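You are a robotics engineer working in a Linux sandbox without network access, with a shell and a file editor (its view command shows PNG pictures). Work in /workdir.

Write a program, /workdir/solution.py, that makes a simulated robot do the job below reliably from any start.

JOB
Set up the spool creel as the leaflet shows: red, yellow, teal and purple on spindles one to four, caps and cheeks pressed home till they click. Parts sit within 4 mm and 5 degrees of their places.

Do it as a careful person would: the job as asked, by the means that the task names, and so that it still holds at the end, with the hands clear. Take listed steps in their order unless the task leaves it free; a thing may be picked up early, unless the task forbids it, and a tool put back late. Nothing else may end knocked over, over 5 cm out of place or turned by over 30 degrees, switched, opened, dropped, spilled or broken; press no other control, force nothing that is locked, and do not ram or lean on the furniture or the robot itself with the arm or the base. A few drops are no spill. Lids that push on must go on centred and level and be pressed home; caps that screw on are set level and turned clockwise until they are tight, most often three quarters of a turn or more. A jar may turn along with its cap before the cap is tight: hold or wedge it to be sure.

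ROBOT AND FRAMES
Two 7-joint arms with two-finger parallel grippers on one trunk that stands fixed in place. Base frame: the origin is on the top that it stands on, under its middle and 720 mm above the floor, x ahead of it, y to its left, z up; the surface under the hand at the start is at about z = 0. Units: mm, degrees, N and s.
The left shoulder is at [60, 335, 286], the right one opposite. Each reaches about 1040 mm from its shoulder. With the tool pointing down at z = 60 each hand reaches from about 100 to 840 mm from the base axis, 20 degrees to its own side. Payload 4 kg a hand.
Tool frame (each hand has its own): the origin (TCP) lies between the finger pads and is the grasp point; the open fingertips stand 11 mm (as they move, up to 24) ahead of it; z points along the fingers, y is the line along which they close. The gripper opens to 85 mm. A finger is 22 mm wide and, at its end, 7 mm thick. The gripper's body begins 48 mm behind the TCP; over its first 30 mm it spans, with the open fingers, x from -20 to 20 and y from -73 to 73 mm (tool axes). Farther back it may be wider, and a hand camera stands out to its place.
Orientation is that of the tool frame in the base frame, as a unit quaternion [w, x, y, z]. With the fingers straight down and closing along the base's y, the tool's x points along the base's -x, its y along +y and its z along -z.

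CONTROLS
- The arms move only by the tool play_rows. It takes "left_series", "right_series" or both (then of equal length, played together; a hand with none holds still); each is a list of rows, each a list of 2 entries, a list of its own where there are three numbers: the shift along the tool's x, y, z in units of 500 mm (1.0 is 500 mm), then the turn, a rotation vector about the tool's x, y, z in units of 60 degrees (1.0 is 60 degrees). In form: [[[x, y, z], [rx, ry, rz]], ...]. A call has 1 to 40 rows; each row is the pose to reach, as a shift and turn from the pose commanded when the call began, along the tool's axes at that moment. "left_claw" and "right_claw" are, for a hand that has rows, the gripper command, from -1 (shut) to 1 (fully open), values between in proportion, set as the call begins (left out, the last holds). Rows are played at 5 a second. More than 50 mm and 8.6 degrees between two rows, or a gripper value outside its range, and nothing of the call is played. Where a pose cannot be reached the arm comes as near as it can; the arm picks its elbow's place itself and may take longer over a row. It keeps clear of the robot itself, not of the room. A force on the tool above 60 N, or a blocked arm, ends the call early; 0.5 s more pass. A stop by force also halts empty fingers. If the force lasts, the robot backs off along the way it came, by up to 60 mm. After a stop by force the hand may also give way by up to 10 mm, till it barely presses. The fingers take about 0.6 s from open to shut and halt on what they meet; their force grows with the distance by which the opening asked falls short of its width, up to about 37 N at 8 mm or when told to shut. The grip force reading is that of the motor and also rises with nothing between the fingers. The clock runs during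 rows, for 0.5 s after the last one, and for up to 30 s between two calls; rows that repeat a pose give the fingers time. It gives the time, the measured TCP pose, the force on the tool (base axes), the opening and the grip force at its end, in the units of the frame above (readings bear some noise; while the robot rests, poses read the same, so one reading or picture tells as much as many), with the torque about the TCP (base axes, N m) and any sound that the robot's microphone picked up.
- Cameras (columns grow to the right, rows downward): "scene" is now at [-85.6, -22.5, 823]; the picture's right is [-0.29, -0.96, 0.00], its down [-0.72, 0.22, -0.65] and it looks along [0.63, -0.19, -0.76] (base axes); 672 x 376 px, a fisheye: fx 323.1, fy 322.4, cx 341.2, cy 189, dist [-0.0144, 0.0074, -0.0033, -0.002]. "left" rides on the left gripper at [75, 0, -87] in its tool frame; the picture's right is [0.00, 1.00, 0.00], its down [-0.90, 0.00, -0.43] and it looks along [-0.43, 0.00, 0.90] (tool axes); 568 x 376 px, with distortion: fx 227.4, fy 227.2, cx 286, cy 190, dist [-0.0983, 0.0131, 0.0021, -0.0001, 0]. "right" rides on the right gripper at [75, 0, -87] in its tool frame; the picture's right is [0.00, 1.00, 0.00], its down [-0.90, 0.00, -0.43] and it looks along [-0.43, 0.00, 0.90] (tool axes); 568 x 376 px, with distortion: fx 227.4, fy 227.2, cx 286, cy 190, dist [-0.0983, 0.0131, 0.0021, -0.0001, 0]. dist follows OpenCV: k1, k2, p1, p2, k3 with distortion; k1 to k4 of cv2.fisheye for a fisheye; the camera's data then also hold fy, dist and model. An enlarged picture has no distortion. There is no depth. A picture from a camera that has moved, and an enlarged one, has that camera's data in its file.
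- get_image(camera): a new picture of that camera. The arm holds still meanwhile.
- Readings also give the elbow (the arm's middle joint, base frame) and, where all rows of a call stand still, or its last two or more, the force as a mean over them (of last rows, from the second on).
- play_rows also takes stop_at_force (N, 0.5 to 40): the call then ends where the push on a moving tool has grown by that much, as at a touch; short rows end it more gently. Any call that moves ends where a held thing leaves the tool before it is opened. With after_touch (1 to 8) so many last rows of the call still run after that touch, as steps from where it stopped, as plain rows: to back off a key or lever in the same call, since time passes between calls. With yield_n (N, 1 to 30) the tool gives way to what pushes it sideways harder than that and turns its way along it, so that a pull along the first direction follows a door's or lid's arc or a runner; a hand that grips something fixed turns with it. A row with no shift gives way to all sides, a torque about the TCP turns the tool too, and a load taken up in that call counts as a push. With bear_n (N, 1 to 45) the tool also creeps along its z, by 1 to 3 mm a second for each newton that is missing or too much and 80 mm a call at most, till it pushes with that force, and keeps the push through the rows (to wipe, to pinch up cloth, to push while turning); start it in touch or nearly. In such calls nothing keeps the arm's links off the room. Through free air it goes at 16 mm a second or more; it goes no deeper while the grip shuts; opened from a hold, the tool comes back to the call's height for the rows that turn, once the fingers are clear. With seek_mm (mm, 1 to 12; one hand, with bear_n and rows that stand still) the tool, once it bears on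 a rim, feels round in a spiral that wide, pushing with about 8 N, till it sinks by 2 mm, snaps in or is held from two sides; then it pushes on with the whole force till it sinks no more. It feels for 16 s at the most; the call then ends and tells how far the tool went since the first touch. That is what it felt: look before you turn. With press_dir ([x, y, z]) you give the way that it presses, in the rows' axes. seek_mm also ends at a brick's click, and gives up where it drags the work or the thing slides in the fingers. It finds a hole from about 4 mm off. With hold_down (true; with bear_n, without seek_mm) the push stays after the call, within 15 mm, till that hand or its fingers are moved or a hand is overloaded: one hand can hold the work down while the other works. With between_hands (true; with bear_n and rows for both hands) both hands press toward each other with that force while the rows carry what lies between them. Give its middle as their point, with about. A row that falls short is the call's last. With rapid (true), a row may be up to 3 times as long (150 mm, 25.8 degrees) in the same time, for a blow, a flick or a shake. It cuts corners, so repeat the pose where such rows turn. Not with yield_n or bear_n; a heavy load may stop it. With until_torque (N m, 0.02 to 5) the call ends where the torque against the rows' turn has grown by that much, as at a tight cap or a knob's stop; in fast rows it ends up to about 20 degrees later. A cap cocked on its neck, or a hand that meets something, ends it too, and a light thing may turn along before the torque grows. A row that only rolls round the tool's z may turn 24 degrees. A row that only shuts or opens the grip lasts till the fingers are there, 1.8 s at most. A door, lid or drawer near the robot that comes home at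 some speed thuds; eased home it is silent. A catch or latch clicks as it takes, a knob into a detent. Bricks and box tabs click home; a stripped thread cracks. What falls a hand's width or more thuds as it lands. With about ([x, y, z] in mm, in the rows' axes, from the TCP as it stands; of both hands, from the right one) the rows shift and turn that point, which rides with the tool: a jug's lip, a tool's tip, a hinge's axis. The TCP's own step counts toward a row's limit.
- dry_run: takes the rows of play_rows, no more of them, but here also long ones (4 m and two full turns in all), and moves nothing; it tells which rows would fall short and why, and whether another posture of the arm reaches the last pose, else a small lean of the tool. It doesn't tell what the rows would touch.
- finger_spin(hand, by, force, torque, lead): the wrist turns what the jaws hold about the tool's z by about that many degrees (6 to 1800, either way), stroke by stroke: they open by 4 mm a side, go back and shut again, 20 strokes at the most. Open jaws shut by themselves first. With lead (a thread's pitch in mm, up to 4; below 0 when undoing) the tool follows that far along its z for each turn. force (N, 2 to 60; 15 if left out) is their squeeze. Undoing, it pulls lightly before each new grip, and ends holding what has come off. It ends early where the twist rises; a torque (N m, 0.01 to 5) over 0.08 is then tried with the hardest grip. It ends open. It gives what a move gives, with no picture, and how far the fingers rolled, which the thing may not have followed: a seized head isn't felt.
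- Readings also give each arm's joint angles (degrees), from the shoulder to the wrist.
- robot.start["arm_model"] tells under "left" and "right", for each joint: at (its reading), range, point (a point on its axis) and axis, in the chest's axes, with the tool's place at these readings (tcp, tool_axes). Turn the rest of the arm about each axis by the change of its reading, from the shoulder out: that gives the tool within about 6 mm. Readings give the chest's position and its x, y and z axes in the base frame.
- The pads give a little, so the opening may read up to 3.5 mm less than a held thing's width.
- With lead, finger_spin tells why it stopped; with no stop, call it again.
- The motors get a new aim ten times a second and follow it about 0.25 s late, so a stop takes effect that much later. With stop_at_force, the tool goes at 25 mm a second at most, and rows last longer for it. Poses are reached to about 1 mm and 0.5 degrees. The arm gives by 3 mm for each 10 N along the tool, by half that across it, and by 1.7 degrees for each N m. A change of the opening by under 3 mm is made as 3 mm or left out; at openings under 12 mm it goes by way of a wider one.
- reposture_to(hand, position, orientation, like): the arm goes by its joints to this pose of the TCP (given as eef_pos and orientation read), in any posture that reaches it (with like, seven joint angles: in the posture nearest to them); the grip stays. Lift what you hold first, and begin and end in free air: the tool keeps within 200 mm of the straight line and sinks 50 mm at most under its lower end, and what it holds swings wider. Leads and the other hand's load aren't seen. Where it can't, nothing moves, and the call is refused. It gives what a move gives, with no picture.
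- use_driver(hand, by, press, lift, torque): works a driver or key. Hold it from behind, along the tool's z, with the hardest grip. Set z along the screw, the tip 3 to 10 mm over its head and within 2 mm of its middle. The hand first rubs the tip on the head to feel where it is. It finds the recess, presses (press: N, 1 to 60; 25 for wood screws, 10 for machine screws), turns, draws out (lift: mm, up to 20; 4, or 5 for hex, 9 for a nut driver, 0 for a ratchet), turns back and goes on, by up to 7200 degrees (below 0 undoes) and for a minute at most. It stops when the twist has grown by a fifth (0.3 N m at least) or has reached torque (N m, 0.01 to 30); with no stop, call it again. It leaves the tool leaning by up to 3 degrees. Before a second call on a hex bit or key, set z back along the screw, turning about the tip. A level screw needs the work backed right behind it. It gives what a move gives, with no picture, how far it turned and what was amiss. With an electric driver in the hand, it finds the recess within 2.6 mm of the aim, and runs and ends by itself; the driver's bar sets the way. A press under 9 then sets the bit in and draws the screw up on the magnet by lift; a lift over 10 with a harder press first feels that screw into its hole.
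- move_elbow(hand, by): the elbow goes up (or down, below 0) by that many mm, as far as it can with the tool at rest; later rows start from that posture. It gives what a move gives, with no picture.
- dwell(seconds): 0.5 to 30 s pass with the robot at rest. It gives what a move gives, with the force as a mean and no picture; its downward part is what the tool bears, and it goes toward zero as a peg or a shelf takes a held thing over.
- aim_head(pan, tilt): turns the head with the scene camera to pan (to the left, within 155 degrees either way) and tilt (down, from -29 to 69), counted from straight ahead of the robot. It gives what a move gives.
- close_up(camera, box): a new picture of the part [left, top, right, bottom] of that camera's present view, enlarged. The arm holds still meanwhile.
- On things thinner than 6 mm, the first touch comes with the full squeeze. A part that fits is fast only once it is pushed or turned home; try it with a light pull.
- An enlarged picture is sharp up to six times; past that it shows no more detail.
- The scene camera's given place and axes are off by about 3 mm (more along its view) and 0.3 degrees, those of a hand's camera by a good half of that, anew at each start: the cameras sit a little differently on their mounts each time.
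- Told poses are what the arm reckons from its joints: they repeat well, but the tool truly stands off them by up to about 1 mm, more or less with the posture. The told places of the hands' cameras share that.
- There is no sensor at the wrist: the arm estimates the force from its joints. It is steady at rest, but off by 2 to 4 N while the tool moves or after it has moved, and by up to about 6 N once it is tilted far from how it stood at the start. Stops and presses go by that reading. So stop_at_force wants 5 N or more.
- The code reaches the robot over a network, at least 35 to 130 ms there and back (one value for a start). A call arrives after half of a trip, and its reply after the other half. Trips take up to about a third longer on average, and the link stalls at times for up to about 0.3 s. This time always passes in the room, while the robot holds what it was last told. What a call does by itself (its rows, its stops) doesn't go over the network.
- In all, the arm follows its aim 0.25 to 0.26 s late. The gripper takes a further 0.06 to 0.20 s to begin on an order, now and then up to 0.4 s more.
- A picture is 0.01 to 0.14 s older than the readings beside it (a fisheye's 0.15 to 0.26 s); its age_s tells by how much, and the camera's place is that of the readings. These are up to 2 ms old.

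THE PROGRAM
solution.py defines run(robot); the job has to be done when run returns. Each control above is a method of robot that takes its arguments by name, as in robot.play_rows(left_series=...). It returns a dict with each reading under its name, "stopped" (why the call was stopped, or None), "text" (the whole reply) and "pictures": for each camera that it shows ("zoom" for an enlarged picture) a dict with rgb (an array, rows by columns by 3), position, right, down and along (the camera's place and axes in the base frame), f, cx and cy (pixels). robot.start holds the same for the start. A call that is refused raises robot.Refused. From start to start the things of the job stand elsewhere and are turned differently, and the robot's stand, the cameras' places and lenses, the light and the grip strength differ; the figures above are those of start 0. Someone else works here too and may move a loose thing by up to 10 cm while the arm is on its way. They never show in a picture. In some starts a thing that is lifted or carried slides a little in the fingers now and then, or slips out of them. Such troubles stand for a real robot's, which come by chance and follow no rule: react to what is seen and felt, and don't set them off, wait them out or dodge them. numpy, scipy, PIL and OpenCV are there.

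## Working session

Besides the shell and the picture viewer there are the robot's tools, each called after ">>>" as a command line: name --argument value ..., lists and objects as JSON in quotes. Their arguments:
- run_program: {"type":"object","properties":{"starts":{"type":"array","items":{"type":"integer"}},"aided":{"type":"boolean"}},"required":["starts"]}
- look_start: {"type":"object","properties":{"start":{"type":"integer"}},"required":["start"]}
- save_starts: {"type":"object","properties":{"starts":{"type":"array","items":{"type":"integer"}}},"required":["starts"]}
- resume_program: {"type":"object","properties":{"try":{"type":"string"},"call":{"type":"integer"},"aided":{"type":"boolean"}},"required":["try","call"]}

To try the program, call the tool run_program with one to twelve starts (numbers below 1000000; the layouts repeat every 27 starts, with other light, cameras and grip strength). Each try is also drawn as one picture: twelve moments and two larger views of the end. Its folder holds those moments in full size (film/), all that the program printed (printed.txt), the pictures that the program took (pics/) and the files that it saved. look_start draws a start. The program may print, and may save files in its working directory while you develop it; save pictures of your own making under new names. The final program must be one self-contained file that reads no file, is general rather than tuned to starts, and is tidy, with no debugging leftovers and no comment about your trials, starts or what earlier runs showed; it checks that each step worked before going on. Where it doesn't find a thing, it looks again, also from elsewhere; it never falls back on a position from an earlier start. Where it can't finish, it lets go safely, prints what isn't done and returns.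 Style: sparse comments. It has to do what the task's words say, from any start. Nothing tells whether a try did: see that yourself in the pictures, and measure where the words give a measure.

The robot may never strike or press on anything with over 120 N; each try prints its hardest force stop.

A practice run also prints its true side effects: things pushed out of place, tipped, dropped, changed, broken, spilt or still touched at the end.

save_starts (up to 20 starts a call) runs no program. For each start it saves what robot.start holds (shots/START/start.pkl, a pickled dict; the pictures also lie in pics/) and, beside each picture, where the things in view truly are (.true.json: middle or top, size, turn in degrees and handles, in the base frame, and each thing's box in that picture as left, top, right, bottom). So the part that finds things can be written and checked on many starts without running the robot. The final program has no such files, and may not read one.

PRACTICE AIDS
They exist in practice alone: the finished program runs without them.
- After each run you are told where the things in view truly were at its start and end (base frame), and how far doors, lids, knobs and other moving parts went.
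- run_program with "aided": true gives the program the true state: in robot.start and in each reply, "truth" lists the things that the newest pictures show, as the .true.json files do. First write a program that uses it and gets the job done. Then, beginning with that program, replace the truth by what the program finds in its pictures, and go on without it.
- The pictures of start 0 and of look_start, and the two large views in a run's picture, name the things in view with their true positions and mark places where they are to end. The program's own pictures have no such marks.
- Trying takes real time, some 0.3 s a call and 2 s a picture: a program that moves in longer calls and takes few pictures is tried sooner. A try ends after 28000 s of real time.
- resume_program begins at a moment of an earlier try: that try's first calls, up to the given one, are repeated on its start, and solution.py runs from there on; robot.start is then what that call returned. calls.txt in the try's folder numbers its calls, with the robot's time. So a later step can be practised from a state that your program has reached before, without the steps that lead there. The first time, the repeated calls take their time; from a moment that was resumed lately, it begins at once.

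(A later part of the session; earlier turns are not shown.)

```bash
cd /workdir && wc -l src/* dev/* && cat src/a_geom.py src/b_parts.py
```

```text
   197 src/a_geom.py
    37 src/b_parts.py
   169 src/c_view.py
    81 src/c_xfind.py
   119 src/d_arm.py
   116 src/e_hand.py
   216 src/f_bench.py
   195 src/g_plan.py
   299 src/h_job.py
    11 dev/b1.py
    50 dev/base.py
     3 dev/build.sh
     8 dev/c1.py
    10 dev/c2.py
    15 dev/e1.py
    14 dev/e2.py
    14 dev/e3.py
    16 dev/f1.py
    40 dev/f2.py
     9 dev/f3.py
     9 dev/f4.py
    12 dev/f5.py
    24 dev/k1.py
    26 dev/kin0.py
     3 dev/lg.sh
    67 dev/lib.py
   100 dev/log.py
    29 dev/meas.py
     6 dev/mg.py
    10 dev/mont.py
    21 dev/p1.py
    15 dev/p2.py
    19 dev/p3.py
     7 dev/resume.sh
    14 dev/s1.py
    34 dev/s2.py
    19 dev/s3.py
    24 dev/s4.py
    18 dev/s5.py
     9 dev/sub.py
    30 dev/x1.py
    17 dev/x2.py
  2132 total
"""Sets up the spool creel: washers, spools, caps, cheeks, reed and tension bars, in the leaflet's order."""
import dataclasses
import functools
import itertools
import re

import cv2
import numpy as np
from scipy.ndimage import gaussian_filter1d
from scipy.optimize import least_squares
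from scipy.spatial.transform import Rotation

UP = np.array([0.0, 0.0, 1.0])


# ---------------------------------------------------------------- poses (4 x 4, mm and degrees)

def shift(x=0.0, y=0.0, z=0.0):
    T = np.eye(4)
    T[:3, 3] = x, y, z
    return T


def turn(x=0.0, y=0.0, z=0.0):
    T = np.eye(4)
    T[:3, :3] = Rotation.from_rotvec([x, y, z], degrees=True).as_matrix()
    return T


def inv(T):
    return np.linalg.inv(T)


def apply(T, points):
    return np.asarray(points, float) @ T[:3, :3].T + T[:3, 3]


def rotvec(T):
    return Rotation.from_matrix(T[:3, :3]).as_rotvec(degrees=True)


def unit(v):
    return v / np.maximum(np.linalg.norm(v, axis=-1, keepdims=True), 1e-9)


def yaw_of(T):
    return np.degrees(np.arctan2(T[1, 0], T[0, 0]))


def lean_of(T):
    return np.degrees(np.arccos(np.clip(T[2, 2], -1, 1)))


def apart(A, B):
    return np.linalg.norm(A[:3, 3] - B[:3, 3])


def numbers(T):
    return np.r_[T[:3, 3], rotvec(T)]


def pose_of(six):
    return shift(*six[:3]) @ turn(*six[3:])


def blend(A, B, t):
    T = A @ turn(*rotvec(inv(A) @ B) * t)
    T[:3, 3] = A[:3, 3] + (B[:3, 3] - A[:3, 3]) * t
    return T


# ---------------------------------------------------------------- shapes

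class Piece:
    """A box, or a cylinder along one axis, between two corners; a cut one is taken out of its solid."""

    def __init__(self, x, y, z, axis=None, cut=False, drawn=True):
        span = np.array([(-s, s) if np.isscalar(s) else s for s in (x, y, z)], float)
        self.middle, self.half = span.mean(1), np.ptp(span, axis=1) / 2
        self.axis, self.cut, self.drawn = axis, cut, drawn

    def distance(self, points):
        p = np.abs(points - self.middle)
        if self.axis is None:
            d = p - self.half
        else:
            a, b, c = self.axis, (self.axis + 1) % 3, (self.axis + 2) % 3
            d = np.stack([p[..., a] - self.half[a], np.hypot(p[..., b], p[..., c]) - self.half[b]], -1)
        return np.linalg.norm(np.maximum(d, 0), axis=-1) + np.minimum(d.max(-1), 0)

    def creases(self, step):
        """Yields points, their tangents and two normals of the faces that meet there."""
        E = np.eye(3)
        if self.axis is None:
            for a, s, t in itertools.product(range(3), (-1, 1), (-1, 1)):
                u, v = E[(a + 1) % 3] * s, E[(a + 2) % 3] * t
                points = self.middle + (u + v) * self.half + self.along(a, step)
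                yield [np.broadcast_to(w, points.shape) for w in (points, E[a], u, v)]
            return
        a, radius = self.axis, self.half[(self.axis + 1) % 3]
        angle = np.linspace(0, 2 * np.pi, max(24, int(2 * np.pi * radius / step)), endpoint=False)[:, None]
        out = np.cos(angle) * E[(a + 1) % 3] + np.sin(angle) * E[(a + 2) % 3]
        for s in (-1, 1):
            points = self.middle + out * radius + E[a] * s * self.half[a]
            yield [np.broadcast_to(w, points.shape) for w in (points, np.cross(E[a], out), out, E[a] * s)]

    def flanks(self, eye, step):
        """Yields the two lines where a cylinder's side turns away from the eye."""
        axis, radius = np.eye(3)[self.axis], self.half[(self.axis + 1) % 3]
        to_eye = (eye - self.middle) * (1 - axis)
        cos = radius / max(np.linalg.norm(to_eye), 1e-6)
        for s in (-1, 1) if cos < 0.7 else ():
            out = unit(to_eye) * cos + np.cross(axis, unit(to_eye)) * s * np.sqrt(1 - cos ** 2)
            points = self.middle + out * radius + self.along(self.axis, step)
            yield [np.broadcast_to(w, points.shape) for w in (points, axis, out)]

    def along(self, a, step):
        n = max(2, int(2 * self.half[a] / step))
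        return np.outer((2 * np.arange(n) + 1) / n - 1, np.eye(3)[a] * self.half[a])


class Solid:
    def __init__(self, *pieces, step=2.0):
        self.pieces, self.step = pieces, step
        self.low = np.min([p.middle - p.half for p in pieces if not p.cut], 0)
        self.high = np.max([p.middle + p.half for p in pieces if not p.cut], 0)
        self.middle, self.radius = (self.low + self.high) / 2, np.linalg.norm(self.high - self.low) / 2
        self.sharp = None

    def distance(self, points):
        d = np.min([p.distance(points) for p in self.pieces if not p.cut], 0)
        return np.max([d] + [0.02 - p.distance(points) for p in self.pieces if p.cut], 0)

    def outline(self, eye):
        """Points, tangents and outward directions of the edges that may show from the eye."""
        if self.sharp is None:
            found = [edge for p in self.pieces if p.drawn for edge in p.creases(self.step)]
            P, T, U, V = (np.concatenate(c) for c in zip(*found))
            sides = np.array([s * U + t * V for s in (-1, 1) for t in (-1, 1)])
            empty = self.distance(P + 0.2 * sides) > 0
            keep = empty.sum(0) % 2 == 1
            self.sharp = P[keep], T[keep], unit((sides * empty[..., None]).sum(0))[keep]
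        lines = [line for p in self.pieces if p.drawn and p.axis is not None and not p.cut
                 for line in p.flanks(eye, self.step)]
        return [np.concatenate(c) for c in zip(self.sharp, *lines)]

    def balls(self):
        """Rows of x, y, z and radius that fill the solid, with the corners of its boxes."""
        rows = []
        for p in self.pieces:
            if p.cut:
                continue
            r = p.half.min()
            n = np.ceil(2 * (p.half - r) / max(1.3 * r, 7)).astype(int) + 1
            grid = np.array(list(itertools.product(*map(np.linspace, r - p.half, p.half - r, n)))) + p.middle
            grid = grid[p.distance(grid) < 0.5 - r]
            rim = np.concatenate([edge[0][::1 if p.axis is None else 2] for edge in p.creases(1e3)])
            if p.axis is None:
                rim = p.middle + p.half * np.array(list(itertools.product((-1, 1), repeat=3)))
            rows += [np.c_[grid, np.full(len(grid), r)], np.c_[rim, np.zeros(len(rim))]]
        return np.concatenate(rows)


class Thing:
    def __init__(self, solid, pose, name=""):
        self.solid, self.pose, self.name = solid, pose, name

    @property
    def middle(self):
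        return apply(self.pose, self.solid.middle)

    def at(self, pose):
        return Thing(self.solid, pose, self.name)

    def boxed(self, margin):
        return Thing(Solid(Piece(*zip(self.solid.low - margin, self.solid.high + margin))), self.pose)

    def corners(self):
        return apply(self.pose, list(itertools.product(*zip(self.solid.low, self.solid.high))))

    def distance(self, points):
        return self.solid.distance((points - self.pose[:3, 3]) @ self.pose[:3, :3])

    def hides(self, points, eye):
        """Which of the points this thing hides from the eye."""
        to_eye, reach = unit(eye - points), np.linalg.norm(eye - points, axis=1)
        near = np.linalg.norm(np.cross(self.middle - points, to_eye), axis=1) < self.solid.radius
        live, gone, hidden = np.flatnonzero(near), np.zeros(len(points)), np.zeros(len(points), bool)
        for _ in range(60):
            if not len(live):
                break
            d = self.distance(points[live] + to_eye[live] * gone[live, None])
            hidden[live[d < 0]] = True
            gone[live] += np.maximum(d, 0.8)
            live = live[(d >= 0) & (gone[live] < reach[live])]
        return hidden


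# ---------------------------------------------------------------- the kit's parts, each in its own frame

DECK, TIP = 24.0, 115.6
SPINDLES = [(x, 47.0) for x in (-105, -35, 35, 105)]
SLOTS = [(x, -40.0) for x in (-100, 100)]
PEGS = [(x, 0.0) for x in (-81, -27, 27, 81)]
YARNS = ("red", "yellow", "teal", "purple")
CHEEK_PLACES = [(-65.0, 95.0), (45.0, 95.0)]


def about(middle, half):
    return middle - half, middle + half


BASE = Solid(Piece(145, 80, (0, DECK)),
             *[Piece(about(x, 4), about(y, 4), (DECK - 1, TIP - 2.3), axis=2) for x, y in SPINDLES],
             *[Piece(about(x, 2.5), about(y, 2.5), (TIP - 3, TIP), axis=2) for x, y in SPINDLES],
             *[Piece(about(x, 6.27), about(y, 20.3), (10, DECK), cut=True) for x, y in SLOTS], step=3)
WASHER = Solid(Piece(18.95, 18.95, (0, 5), axis=2), Piece(4.6, 4.6, (0, 5), axis=2, cut=True))
SPOOL = Solid(Piece(26, 26, (0, 5), axis=2), Piece(24.4, 24.4, (1, 69), axis=2), Piece(26, 26, (65, 70), axis=2),
              Piece(5.1, 5.1, (0, 70), axis=2, cut=True))
CAP = Solid(Piece(10.4, 10.4, (0, 15.8), axis=2), Piece(7.5, 7.5, (15, 17.8), axis=2, drawn=False),
            Piece(4.4, 4.4, (15, 19.8), axis=2), step=1)
CHEEK = Solid(Piece(36, 6, (0, 12)), Piece(20, 6, (-13, 1), drawn=False),
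              *[Piece(about(x, 16.2), 6, (12, 36.3)) for x in (-19.8, 19.8)],
              *[Piece(about(s * x, half - inset), 6, (36.3, top)) for s in (-1, 1)
                for x, half in ((9.55, 5.95), (31.25, 4.75)) for inset, top in ((0, 54.3), (1.5, 58.3))])
REED = Solid(Piece(107.7, 3, (0, 61.6)), *[Piece(about(x, 3), 7.2, (0, 61.6)) for x in (-110.5, 110.5)], step=3)
BAR = Solid(Piece(108.5, 4.6, 4.6, axis=0), Piece(115.6, 4.4, 4.4, axis=0, drawn=False),
            *[Piece(about(x, 3), 8.3, 8.3, axis=0) for x in (-110.5, 110.5)])
BOARD = Solid(Piece(110, (-35, 85), (0, 8)),
              *[Piece(about(x, r), r, (7, top), axis=2, drawn=False) for x, _ in PEGS for r, top in ((3, 28), (8, 16))], step=3)
RACK = Solid(Piece(115, 120, (0, 6)), Piece(110, (79, 111), (5, 20), drawn=False),
             *[Piece(about(x, 6), (-110, 50), (5, 28), drawn=False) for x in (-60, 60)], step=3)
LEAFLET = Solid(*[Piece(212, 99 - 0.36 * z, (z, z + 38), drawn=False) for z in range(0, 266, 38)])
```

```bash
cd /workdir && cat src/c_view.py src/c_xfind.py
```

```text
# ---------------------------------------------------------------- pictures

COLOURS = {
    "pale": ((0.03, -0.03, 0.55), (0.13, 0.13, 0.4)),
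    "black": ((0.04, 0.0, -1.2), (0.14, 0.14, 0.5)),
    "orange": ((0.49, -0.44, -0.3), (0.12, 0.16, 0.45)),
    "wood": ((0.19, -0.37, 0.1), (0.11, 0.14, 0.55)),
    "brown": ((0.32, -0.26, -1.1), (0.14, 0.17, 0.5)),
    "green": ((-0.47, -0.56, -0.7), (0.2, 0.22, 0.6)),
    "red": ((1.6, 0.2, -1.1), (0.45, 0.35, 0.8)),
    "yellow": ((0.3, -1.7, -0.8), (0.2, 0.45, 0.8)),
    "teal": ((-1.35, 0.0, -1.1), (0.5, 0.2, 0.8)),
    "purple": ((0.8, 0.82, -1.0), (0.3, 0.3, 0.8)),
}


def grid(x, y, step):
    return np.stack(np.meshgrid(np.arange(x[0], x[1] + step / 2, step), np.arange(y[0], y[1] + step / 2, step), 0.0,
                                indexing="ij"), -1)[:, :, 0]


class View:
    """An enlarged, undistorted picture and the camera that took it."""

    def __init__(self, picture, correction=np.eye(4), screens=()):
        self.rgb = np.ascontiguousarray(picture["rgb"])
        self.axes = np.array([picture[k] for k in ("right", "down", "along")], float) @ correction[:3, :3].T
        self.eye = apply(correction, picture["position"])
        self.f, self.centre = picture["f"], np.array([picture["cx"], picture["cy"]]) - 0.5
        self.size = np.array(self.rgb.shape[1::-1])
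        self.screens = screens

    def project(self, points):
        p = (np.asarray(points, float) - self.eye) @ self.axes.T
        return p[..., :2] / np.maximum(p[..., 2:], 1e-3) * self.f + self.centre

    def on_level(self, pixels, z):
        rays = (np.asarray(pixels, float) - self.centre) / self.f @ self.axes[:2] + self.axes[2]
        return self.eye + rays * (z - self.eye[2]) / np.minimum(rays[..., 2:], -1e-3)

    def inside(self, pixels, margin=0):
        return np.all((pixels >= margin) & (pixels <= self.size - 1 - margin), axis=-1)

    def sees(self, points, others=(), margin=0):
        seen = self.inside(self.project(points), margin)
        for thing in [*others, *self.screens]:
            seen[seen] = ~thing.hides(points[seen], self.eye)
        return seen

    def sample(self, pixels, image=None):
        pixels = pixels.astype(np.float32)
        return cv2.remap(self.rgb if image is None else image, pixels[..., 0], pixels[..., 1], cv2.INTER_LINEAR,
                         borderMode=cv2.BORDER_REPLICATE)

    def tone(self):
        """Log red to green, blue to green and brightness, against the table's grey."""
        rgb = np.log(cv2.GaussianBlur(self.rgb.astype(np.float32), (0, 0), 0.6) + 3)
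        tone = np.dstack([rgb[..., 0] - rgb[..., 1], rgb[..., 2] - rgb[..., 1], rgb.mean(2)])
        points = grid((0, 650), (-420, 480), 12.0)
        pixels = self.project(points)
        table = self.sample(pixels, tone)[self.inside(pixels)]
        if len(table) < 150:
            table = tone[::4, ::4].reshape(-1, 3)
        off = np.linalg.norm(table[:, :2] - [0.02, -0.06], axis=1)
        table = table[off <= max(0.17, np.percentile(off, 10))]
        return tone - np.median(table[table[:, 2] > np.percentile(table[:, 2], 75) - 0.7], 0)

    def likeness(self, colour, points):
        """From 0 to 1, how much the picture shows that colour at each point of a grid."""
        pixels = self.project(points)
        if colour == "contrast":
            slope = np.linalg.norm(np.gradient(self.sample(pixels, self.tone), axis=(0, 1)), axis=(0, -1))
            return slope / (slope + 0.08) * self.inside(pixels)
        mean, stray = COLOURS[colour]
        return np.exp(-0.5 * (((self.sample(pixels, self.tone) - mean) / stray) ** 2).sum(-1)) * self.inside(pixels)


class Trace:
    """The edge strength across a thing's outline in one view, and how the outline moves with its pose."""

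    def __init__(self, view, thing, frame, screens, spread):
        P, tangents, outward = thing.solid.outline(apply(inv(thing.pose), view.eye))
        P, tangents, outward = apply(thing.pose, P), tangents @ thing.pose[:3, :3].T, outward @ thing.pose[:3, :3].T
        scale = view.f / np.linalg.norm(P - view.eye, axis=1)
        along = view.project(P + 0.1 * tangents) - view.project(P)
        seen = view.sees(P + 0.35 * outward, screens, 3) & (np.linalg.norm(along, axis=1) > 0.02 * scale)
        P, along, self.scale = P[seen], unit(along[seen]), scale[seen]
        self.pixels, self.normals = view.project(P), along[:, ::-1] * [1, -1]

        def drift(moved):
            return ((view.project(moved) - self.pixels) * self.normals).sum(1) * 10

        self.slope = np.stack([drift(apply(frame @ pose_of(nudge) @ inv(frame), P)) for nudge in np.eye(6) * 0.1], 1)
        self.swell = drift(P + 0.1 * outward[seen])
        self.reach = int(np.clip(2 * np.linalg.norm(self.slope * spread, axis=1).max(initial=0), 6, 150)) + 3
        self.strength = np.zeros((0, 2 * self.reach + 1))
        if len(P):
            line = self.pixels[:, None] + np.arange(-self.reach, self.reach + 1)[:, None] * self.normals[:, None]
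            tone = 16 * np.sqrt(view.rgb.astype(np.float32) + 6)
            profile = np.mean([view.sample(line + along[:, None] * k, tone) for k in range(-2, 3)], 0)
            self.strength = np.linalg.norm(gaussian_filter1d(profile, 1.0, axis=1, order=1), axis=2)

    def score(self, steps, slack):
        """How well each of the pose steps lays the outline on edges."""
        edge = self.strength ** 2 / (self.strength ** 2 + 25)
        edge = gaussian_filter1d(edge, max(0.7, slack * np.median(self.scale)), axis=1)
        at = np.clip(np.rint(steps @ self.slope.T).astype(int) + self.reach, 0, 2 * self.reach)
        return edge[np.arange(len(edge)), at].sum(1) * np.sqrt(max(1.0, slack * np.median(self.scale)))

    def nearest_edges(self, step, slack):
        """For each outline point: where its edge is found (pixels), and a weight."""
        s, n = self.strength, np.arange(len(self.strength))
        off = np.arange(1 - self.reach, self.reach) - (self.slope @ step)[:, None]
        peak = (s[:, 1:-1] >= s[:, :-2]) & (s[:, 1:-1] > s[:, 2:])
        width = np.maximum(0.8, slack * self.scale)[:, None]
        merit = peak * s[:, 1:-1] ** 2 / (s[:, 1:-1] ** 2 + 16) * np.exp(-0.5 * (off / width) ** 2)
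        k = merit.argmax(1)
        a, b, c = s[n, k], s[n, k + 1], s[n, k + 2]
        return k + 1 - self.reach + np.clip((c - a) / np.maximum(4 * b - 2 * a - 2 * c, 1e-6), -1, 1), merit[n, k]


def fit(views, things, spread, others=()):
    """Lays the outline of a thing, or of several that move with the first, on the pictures' edges. spread tells how
    unsure its pose is, along and about its own axes. Returns the fitted pose and the share of the outline found."""
    things = things if isinstance(things, list) else [things]
    start, spread = things[0].pose, np.maximum(spread, 1e-3)
    random = np.random.default_rng(0)
    total, share = np.zeros(6), 0.0
    for width in (1.0, 0.3, 0.05):
        frame = start @ pose_of(total)
        here = [thing.at(frame @ inv(start) @ thing.pose) for thing in things]
        traces = [Trace(view, thing, frame, [*here, *others], spread * width) for view in views for thing in here]
        traces = [t for t in traces if len(t.pixels) > 5]
        if not traces:
            return start, 0.0
        step, worth = np.zeros(6), min(1, 100 / sum(len(t.pixels) for t in traces))
        if width > 0.1:
            steps, size = np.zeros((1, 6)), spread * width
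            for _ in range(5):
                slack = 0.35 * np.linalg.norm(size[:3]) / np.sqrt(3)
                tries = steps[random.integers(len(steps), size=2000)] + random.normal(size=(2000, 6)) * size
                tries = np.vstack([steps, tries])
                score = sum(t.score(tries, slack) for t in traces)
                score *= np.exp(-0.01 * (((tries + total) / spread) ** 2).sum(1))
                steps, size = tries[np.argsort(-score)[:30]], size * 0.5
            step = steps[0]
        for slack in (0.6, 0.6, 0.4, 0.4, 0.3, 0.3):
            A, b, found = np.diag(np.r_[spread, 0.2] ** -2), np.r_[-total / spread ** 2, 0], []
            for t in traces:
                offset, weight = t.nearest_edges(step, slack)
                found.append(weight)
                weight, slope = weight * worth / (0.6 ** 2 + (0.3 * t.scale) ** 2), np.c_[t.slope, t.swell]
                A, b = A + slope.T @ (slope * weight[:, None]), b + slope.T @ (offset * weight)
            step, share = np.linalg.solve(A, b)[:6], np.mean(np.concatenate(found) > 0.15)
        total = numbers(pose_of(total) @ pose_of(step))
    return start @ pose_of(total), share


def best_fit(views, thing, spread, others=()):
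    """The same, with a wider second try if much of the outline is missed."""
    pose, share = fit(views, thing, spread, others)
    if share < 0.8:
        wider = fit(views, thing.at(fit(views, thing, np.multiply(spread, 4), others)[0]), spread, others)
        if wider[1] > share + 0.08:
            return wider
    return pose, share


# ---------------------------------------------------------------- finding things by their colours

def patch(x, y):
    return Solid(Piece(x, y, 1))


def ring(inner, outer):
    return Solid(Piece(outer, outer, 1, axis=2), *[Piece(inner, inner, 2, axis=2, cut=True)] * (inner > 0))


def border(x, y, inner, outer):
    def grown(by, **cut):
        return Piece(*[np.array((-s, s) if np.isscalar(s) else s) + (-by, by) for s in (x, y)], 1, **cut)
    return Solid(grown(outer), grown(inner, cut=True))


class Pattern:
    """Marks (colour, height, weight, area) that together tell a thing from above."""

    def __init__(self, *marks, step=2.0, yaws=(0,), least=0.4, spacing=20.0):
        self.marks, self.step, self.yaws, self.least, self.spacing = marks, step, yaws, least, spacing
        self.reach = step * np.ceil(max(np.linalg.norm(m[3].middle) + m[3].radius for m in marks) / step)

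    def search(self, views, x, y, z=0.0):
        """Scores and poses within these spans of x and y, the best first."""
        around = grid((-self.reach, self.reach), (-self.reach, self.reach), self.step)
        points = grid(np.add(x, (-self.reach, self.reach)), np.add(y, (-self.reach, self.reach)), self.step)
        maps = {(colour, height): np.max([v.likeness(colour, points + UP * (z + height)) for v in views], 0).astype(np.float32)
                for colour, height in {mark[:2] for mark in self.marks}}
        scores = 0
        for colour, height, weight, area in self.marks:
            masks = [(area.distance(apply(turn(z=-yaw), around)) < 0).astype(np.float32) for yaw in self.yaws]
            scores += weight * np.array([cv2.matchTemplate(maps[colour, height], m / m.sum(), cv2.TM_CCORR) for m in masks])
        best, found = scores.max(0), []
        centres = points[len(around) // 2:, len(around) // 2:][:best.shape[0], :best.shape[1]]
        while best.max() > self.least and len(found) < 20:
            at = np.unravel_index(best.argmax(), best.shape)
            found.append((best[at], shift(*centres[at] + UP * z) @ turn(z=self.yaws[scores[:, at[0], at[1]].argmax()])))
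            best[np.linalg.norm(centres - centres[at], axis=-1) < self.spacing] = -np.inf
        return found


ALL_ROUND = range(0, 360, 4)
PATTERNS = {
    "base": Pattern(("orange", DECK, 1, patch(143, 78)), ("orange", DECK, -0.7, border(145, 80, 4, 24)),
                    ("orange", DECK, -0.25, Solid(*[Piece(about(x, 6), about(y, 18), 1) for x, y in SLOTS])),
                    step=4.0, yaws=ALL_ROUND, least=0.3, spacing=400),
    "rack": Pattern(("brown", 8, 1, patch(112, 117)), ("brown", 8, -0.5, border(115, 120, 4, 24)),
                    ("wood", 35, 0.5, Solid(*[Piece(about(x, 34), about(y, 6), 1) for x, y in CHEEK_PLACES])),
                    step=4.0, yaws=ALL_ROUND, least=0.4, spacing=400),
    "board": Pattern(("wood", 8, 0.8, patch(108, (25, 83))), ("wood", 8, -0.5, border(110, (-35, 85), 4, 20)),
                     ("green", 21, 0.8, Solid(*[Piece(about(x, 17), 17, 1, axis=2) for x, _ in PEGS])),
                     step=4.0, yaws=ALL_ROUND, least=0.8, spacing=400),
    "leaflet": Pattern(("pale", 10, 1, patch(205, (-96, -86))), ("pale", 0, -1, patch(205, (-118, -102))),
                       *[("pale", z, weight, Solid(*[Piece(about(s * x, 7), about(z * 0.36 - 96, 12), 1) for s in (-1, 1)]))
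                         for z in (30, 70) for x, weight in ((202, 0.3), (222, -0.3))],
                       step=4.0, yaws=range(-130, -49, 2), least=0.15, spacing=900),
    "far wall": Pattern(("pale", 0, 1, patch((10, 34), 140)), ("pale", 0, -1, patch((-24, 0), 140)),
                        step=4.0, least=-1, spacing=900),
    "side wall": Pattern(("pale", 0, 1, patch(160, (-34, -10))), ("pale", 0, -1, patch(160, (0, 24))),
                         step=4.0, least=-1, spacing=900),
    "washer": Pattern(("green", 5, 1, ring(7, 17)), ("green", 5, -1, ring(24, 29)), least=0.35, spacing=30),
    "spool": Pattern(("wood", 70, 1, ring(8, 23)), ("wood", 70, -0.7, ring(0, 3.5)), ("wood", 70, -0.5, ring(30, 38)),
                     least=0.25, spacing=40),
    "cap": Pattern(("black", 10, 1, ring(0, 8)), ("black", 10, -1, ring(19, 25)), least=0.33, spacing=19),
}
PATTERNS.update({
    "flat cheek": Pattern(("wood", 12, 1, patch(34, (2, 34))), ("wood", 12, 0.5, patch(18, (-12, -2))),
                          ("wood", 12, 0.5, Solid(*[Piece(about(x, 3.5), (38, 56), 1) for x in (-31, -9.5, 9.5, 31)])),
                          ("wood", 12, -1, border(36, (-14, 58), 4, 14)), yaws=range(0, 360, 6), least=0.6, spacing=30),
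    "flat reed": Pattern(("black", 10, 1, border(107, 24, 0, 6)), ("black", 10, -0.7, border(113, 31, 3, 9)),
                         yaws=range(0, 180, 2), least=0.2, spacing=15),
    "flat bar": Pattern(("pale", 8, 1, patch(112, 3.5)), ("contrast", 8, 1, patch(112, 5.5)),
                        *[(colour, 8, -1, border(112, 5, 4, 10)) for colour in ("pale", "contrast")],
                        yaws=range(180), least=0.25, spacing=12),
    **{f"flat {yarn} spool": Pattern((yarn, 40, 1, patch(28, 17)), (yarn, 30, -1, border(35, 26, 2, 12)),
                                     ("wood", 40, 0.5, Solid(*[Piece(about(x, 2.5), 17, 1) for x in (-32.5, 32.5)])),
                                     yaws=range(0, 180, 6), least=0.3, spacing=30) for yarn in YARNS},
})
```

```bash
cd /workdir && cat src/d_arm.py src/e_hand.py
```

```text
# ---------------------------------------------------------------- the robot's own shape

LENS = np.array([75.0, 0.0, -87.0])
LENS_AXES = np.array([[0, 1, 0], [-0.902, 0, -0.432], [-0.432, 0, 0.902]])
POST = Solid(Piece(47, 47, (0, 335), axis=2))
MAST_FOOT = Solid(Piece(50, 50, (0, 75), axis=2), Piece((-65, 75), 27, (70, 110)))


def fingertip(gap):
    """How far the fingertips stand ahead of the TCP at this opening."""
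    return np.sqrt(57 ** 2 - (gap / 2 - 6) ** 2) - 33


@functools.lru_cache(None)
def fingers(gap):
    h, t = gap / 2, fingertip(gap)
    pieces = [Piece(20, 63 + 0.14 * gap, (-97, -49), drawn=False)]
    for s in (-1, 1):
        def side(a, b):
            return sorted((s * a, s * b))
        pieces += [Piece(11, side(h, h + 6.5), (t - 37.5, t)),
                   Piece(8, side(h + 1, h + 10.8), (t - 43, t - 6.5), drawn=False),
                   Piece(8, side(h + 1, h + 12.7), (t - 43, t - 9), drawn=False),
                   Piece(15, side(h - 1, h + 30), (t - 57, t - 43), drawn=False),
                   Piece(19, side(max(h - 12, 0), min(h + 46, 75)), (t - 76, t - 56), drawn=False)]
    return Solid(*pieces, step=1.5)


@functools.lru_cache(None)
def hand_balls(gap):
    rest = Solid(Piece(38, 38, (-172, -96), axis=2), Piece((-56, -34), 16, (-125, -80)),
                 Piece((63, 98), 13, (-117, -81)), Piece((35, 70), 9, (-128, -102)),
                 Piece((30, 80), 46, (-178, -128)), Piece(46, 46, (-355, -165), axis=2))
    return np.concatenate([fingers(gap).balls, rest.balls])


def place_balls(poses, balls):
    """Balls given in a frame, at each of that frame's poses."""
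    centres = balls[:, :3] @ np.swapaxes(poses[..., :3, :3], -1, -2) + poses[..., None, :3, 3]
    return np.concatenate([centres, np.broadcast_to(balls[:, 3:], (*centres.shape[:-1], 1))], -1)


def clearance(balls, things, far):
    """The least gap, up to far, between each set of balls and each thing."""
    x, y, z, r = np.ascontiguousarray(balls.reshape(-1, 4).T)
    lows, highs = [c - r - far for c in (x, y, z)], [c + r + far for c in (x, y, z)]
    span = np.min(lows, 1), np.max(highs, 1)
    gaps = np.full((len(balls), len(things)), float(far))
    for k, thing in enumerate(things):
        low, high = thing.corners().min(0), thing.corners().max(0)
        if np.all(span[0] < high) and np.all(span[1] > low):
            near = np.flatnonzero(np.all([(lows[a] < high[a]) & (highs[a] > low[a]) for a in range(3)], 0))
            d = thing.distance(np.c_[x[near], y[near], z[near]]) - r[near]
            np.minimum.at(gaps[:, k], near // (len(r) // len(balls)), d)
    return gaps


def rod(a, b, radius):
    length = np.linalg.norm(b - a)
    T = shift(*a)
    T[:3, :3] = Rotation.align_vectors([b - a], [UP])[0].as_matrix()
    return Thing(Solid(Piece(radius, radius, (-radius, length + radius), axis=2)), T)


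class Arm:
    """Kinematics of one arm, elbow up; its third joint is the free choice."""

    def __init__(self, start, side):
        model = start["arm_model"][side]
        chest = shift(*start["chest position"])
        chest[:3, :3] = np.array(start["chest axes"], float).T
        self.axes, self.points = unit(np.array(model["axis"]) @ chest[:3, :3].T), apply(chest, model["point"])
        self.at, self.limits = np.array(model["at"]), np.array(model["range"], float)
        self.tool = shift(*model["tcp"])
        self.tool[:3, :3] = np.array(model["tool_axes"]).T
        self.tool = chest @ self.tool
        tool, points, axes = (a[0] for a in self.forward(np.zeros((1, 7))))
        self.signs, self.upright = np.sign(axes.sum(1)), tool[:3, :3]
        self.shoulder = np.r_[points[0, :2], points[1, 2]]
        self.lengths = np.diff([*points[1::2, 2], tool[2, 3]])

    def forward(self, joints):
        T = np.tile(np.eye(4), (len(joints), 1, 1))
        points, axes = [], []
        for point, axis, angle in zip(self.points, self.axes, np.radians(joints - self.at).T):
            points.append(T[:, :3, :3] @ point + T[:, :3, 3])
            axes.append(T[:, :3, :3] @ axis)
            T[:, :3, :3] = T[:, :3, :3] @ Rotation.from_rotvec(np.outer(angle, axis)).as_matrix()
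            T[:, :3, 3] = points[-1] - T[:, :3, :3] @ point
        return T @ self.tool, np.stack(points, 1), np.stack(axes, 1)

    def inverse(self, poses, third):
        """Joint angles for each pose, and how far they stay from their limits (negative: out of reach)."""
        upper, fore, hand = self.lengths
        w = poses[:, :3, 3] - hand * poses[:, :3, 2] - self.shoulder
        cos = ((w ** 2).sum(1) - upper ** 2 - fore ** 2) / (2 * upper * fore)
        q4 = np.arccos(np.clip(cos, -1, 1))
        q3 = np.radians(third) * self.signs[2] + np.zeros(len(w))
        a, b, c = fore * np.sin(q4) * np.cos(q3), fore * np.sin(q4) * np.sin(q3), upper + fore * np.cos(q4)
        out = np.sqrt(np.maximum(w[:, 0] ** 2 + w[:, 1] ** 2 - b ** 2, 0))
        q1 = np.arctan2(w[:, 1], w[:, 0]) - np.arctan2(b, out)
        q2 = np.arctan2(out, w[:, 2]) - np.arctan2(a, c)
        elbow = Rotation.from_euler("ZYZ", np.c_[q1, q2, q3]) * Rotation.from_rotvec(np.outer(q4, [0, 1, 0]))
        M = elbow.as_matrix().transpose(0, 2, 1) @ poses[:, :3, :3] @ self.upright.T
        wrist = np.arctan2(M[:, 1, 2], M[:, 0, 2]), np.arccos(np.clip(M[:, 2, 2], -1, 1)), np.arctan2(M[:, 2, 1], -M[:, 2, 0])
        joints = np.degrees(np.stack([q1, q2, q3, q4, *wrist], 1)) * self.signs
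        room = np.minimum(joints - self.limits[:, 0], self.limits[:, 1] - joints)
        room[:, 3] = np.minimum(room[:, 3] * 1.5, joints[:, 3] - 14)
        room[:, 5] = np.minimum(room[:, 5], joints[:, 5] - 8)
        return joints, np.where(out > 60, room.min(1), -1)

    def link_balls(self, joints):
        points = self.forward(joints)[1]
        t = np.linspace(0, 1, 8)[:, None]
        centres = np.concatenate([points[:, 1, None] * (1 - t[2:]) + points[:, 3, None] * t[2:],
                                  points[:, 3, None] * (1 - t[1:]) + points[:, 5, None] * t[1:]], 1)
        return np.concatenate([centres, np.full((*centres.shape[:2], 1), 58.0)], 2)


class Hiccup(Exception):
    """A step did not work out; it may be tried again."""


def pointing_down(yaw, tilt=0.0):
    """The tool's orientation. Its camera looks toward yaw; a positive tilt brings the camera over the TCP."""
    return turn(z=yaw) @ turn(y=180 + tilt)


class Hand:
    """One hand's moves and pictures, and what it holds."""

    def __init__(self, robot, side, reading):
        self.robot, self.side, self.reading = robot, side, reading
        self.arm = Arm(robot.start, side)
        self.correction, self.calibrated = np.eye(4), False
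        self.held, self.grasp, self.sounds = None, None, []

    def call(self, control, **arguments):
        try:
            reply = getattr(self.robot, control)(**arguments)
        except self.robot.Refused as refusal:
            raise Hiccup(f"{control} was refused: {refusal}") from None
        self.reading.update(reply)
        self.sounds += re.findall("snap|pop", str(reply.get("heard")))
        if self.held and "left the tool" in str(reply.get("stopped")):
            raise Hiccup(f"the {self.held.name} slipped out of the fingers")
        return reply

    @property
    def pose(self):
        T = shift(*self.reading[self.side + "_eef_pos"])
        T[:3, :3] = Rotation.from_quat(np.roll(self.reading[self.side + "_orientation"], -1)).as_matrix()
        return T

    @property
    def joints(self):
        return np.array(self.reading[self.side + "_joint angles"], float)

    @property
    def gap(self):
        return self.reading[self.side + "_finger_gap"]

    @property
    def load(self):
        """What it holds, where that is now."""
        return self.held.at(self.pose @ self.held.pose)

    def balls(self):
        """The hand and its load, in the tool's frame."""
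        load = [place_balls(self.held.pose, self.held.solid.balls)] if self.held else []
        return np.concatenate([hand_balls(round(self.gap)), *load])

    def links(self, joints=None):
        T, points, _ = (a[0] for a in self.arm.forward((self.joints if joints is None else joints)[None]))
        return [rod(points[1], points[3], 52), rod(points[3], points[5], 48), rod(points[5], apply(T, -150 * UP), 48),
                Thing(Solid(Piece((-56, 98), 46, (-178, -80)), Piece(20, 75, (-97, 24))), T)]

    def series(self, goals, step, rest):
        start = here = self.pose
        poses = []
        for goal in goals:
            n = int(max(apart(here, goal) / step, np.linalg.norm(rotvec(inv(here) @ goal)) / 6)) + 1
            poses += [blend(here, goal, (i + 1) / n) for i in range(n)]
            here = goal
        steps = [inv(start) @ T for T in poses + poses[-1:] * rest]
        return {self.side + "_series": [[(S[:3, 3] / 500).tolist(), (rotvec(S) / 60).tolist()] for S in steps[:40]]}

    def move(self, *goals, step=20.0, rest=1, **options):
        """Straight lines through the goals."""
        return self.call("play_rows", **self.series(goals, step, rest), **options)

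    def settle(self, goal, within=0.6):
        """To the goal, and then by what it still falls short."""
        for _ in range(3):
            self.move(goal, step=15.0, rest=2)
            if apart(self.pose @ shift(z=40), goal @ shift(z=40)) < within:
                break

    def open(self, opening, rest=4):
        return self.call("play_rows", **{self.side + "_series": [[[0, 0, 0], [0, 0, 0]]] * rest,
                                         self.side + "_claw": float(np.clip(opening / 42.5 - 1, -1, 1))})

    def swing(self, start, goal):
        """By the joints from one posture to another, in hops that stay near a straight line."""
        poses = self.arm.forward(np.linspace(start, goal, 9))[0]
        path = poses[:, :3, 3]
        if (np.linalg.norm(path - np.linspace(path[0], path[-1], 9), axis=1).max() > 90
                or path[:, 2].min() < path[[0, -1], 2].min() - 30 or np.abs(goal - start).max() > 130):
            self.swing(start, (start + goal) / 2)
            return self.swing((start + goal) / 2, goal)
        orientation = np.roll(Rotation.from_matrix(poses[-1, :3, :3]).as_quat(), 1)
        reply = self.call("reposture_to", hand=self.side, position=path[-1].tolist(), orientation=orientation.tolist(),
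                          like=goal.tolist())
        if reply["stopped"]:
            raise Hiccup(reply["stopped"])

    def look(self, points=None, margin=0.0):
        """A picture of its camera, enlarged to hold these points."""
        eye, T = self.robot.start["pictures"][self.side], self.pose
        size = np.array(eye["rgb"].shape[1::-1], float)
        low, high = np.zeros(2), size
        if points is not None:
            p = (apply(inv(T), points) - LENS) @ LENS_AXES.T
            p[:, 2] = np.maximum(p[:, 2], 0.55 * np.linalg.norm(p[:, :2], axis=1))
            K = np.array([[eye["f"], 0, eye["cx"]], [0, eye["fy"], eye["cy"]], [0, 0, 1]])
            pixels = cv2.projectPoints(p, np.zeros(3), np.zeros(3), K, np.array(eye["dist"], float))[0][:, 0]
            pad = margin * eye["f"] / p[:, 2:]
            low, high = np.clip((pixels - pad).min(0), 0, size), np.clip((pixels + pad).max(0), 0, size)
            half = size / 2 * np.clip(((high - low) / size).max(), 1 / 6, 1)
            middle = np.clip((low + high) / 2, half, size - half)
            low, high = middle - half, middle + half
        reply = self.call("close_up", camera=self.side, box=[int(round(v)) for v in (*low, *high)])
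        return View(reply["pictures"]["zoom"], T @ self.correction @ inv(T), [Thing(fingers(round(self.gap)), T)])
```

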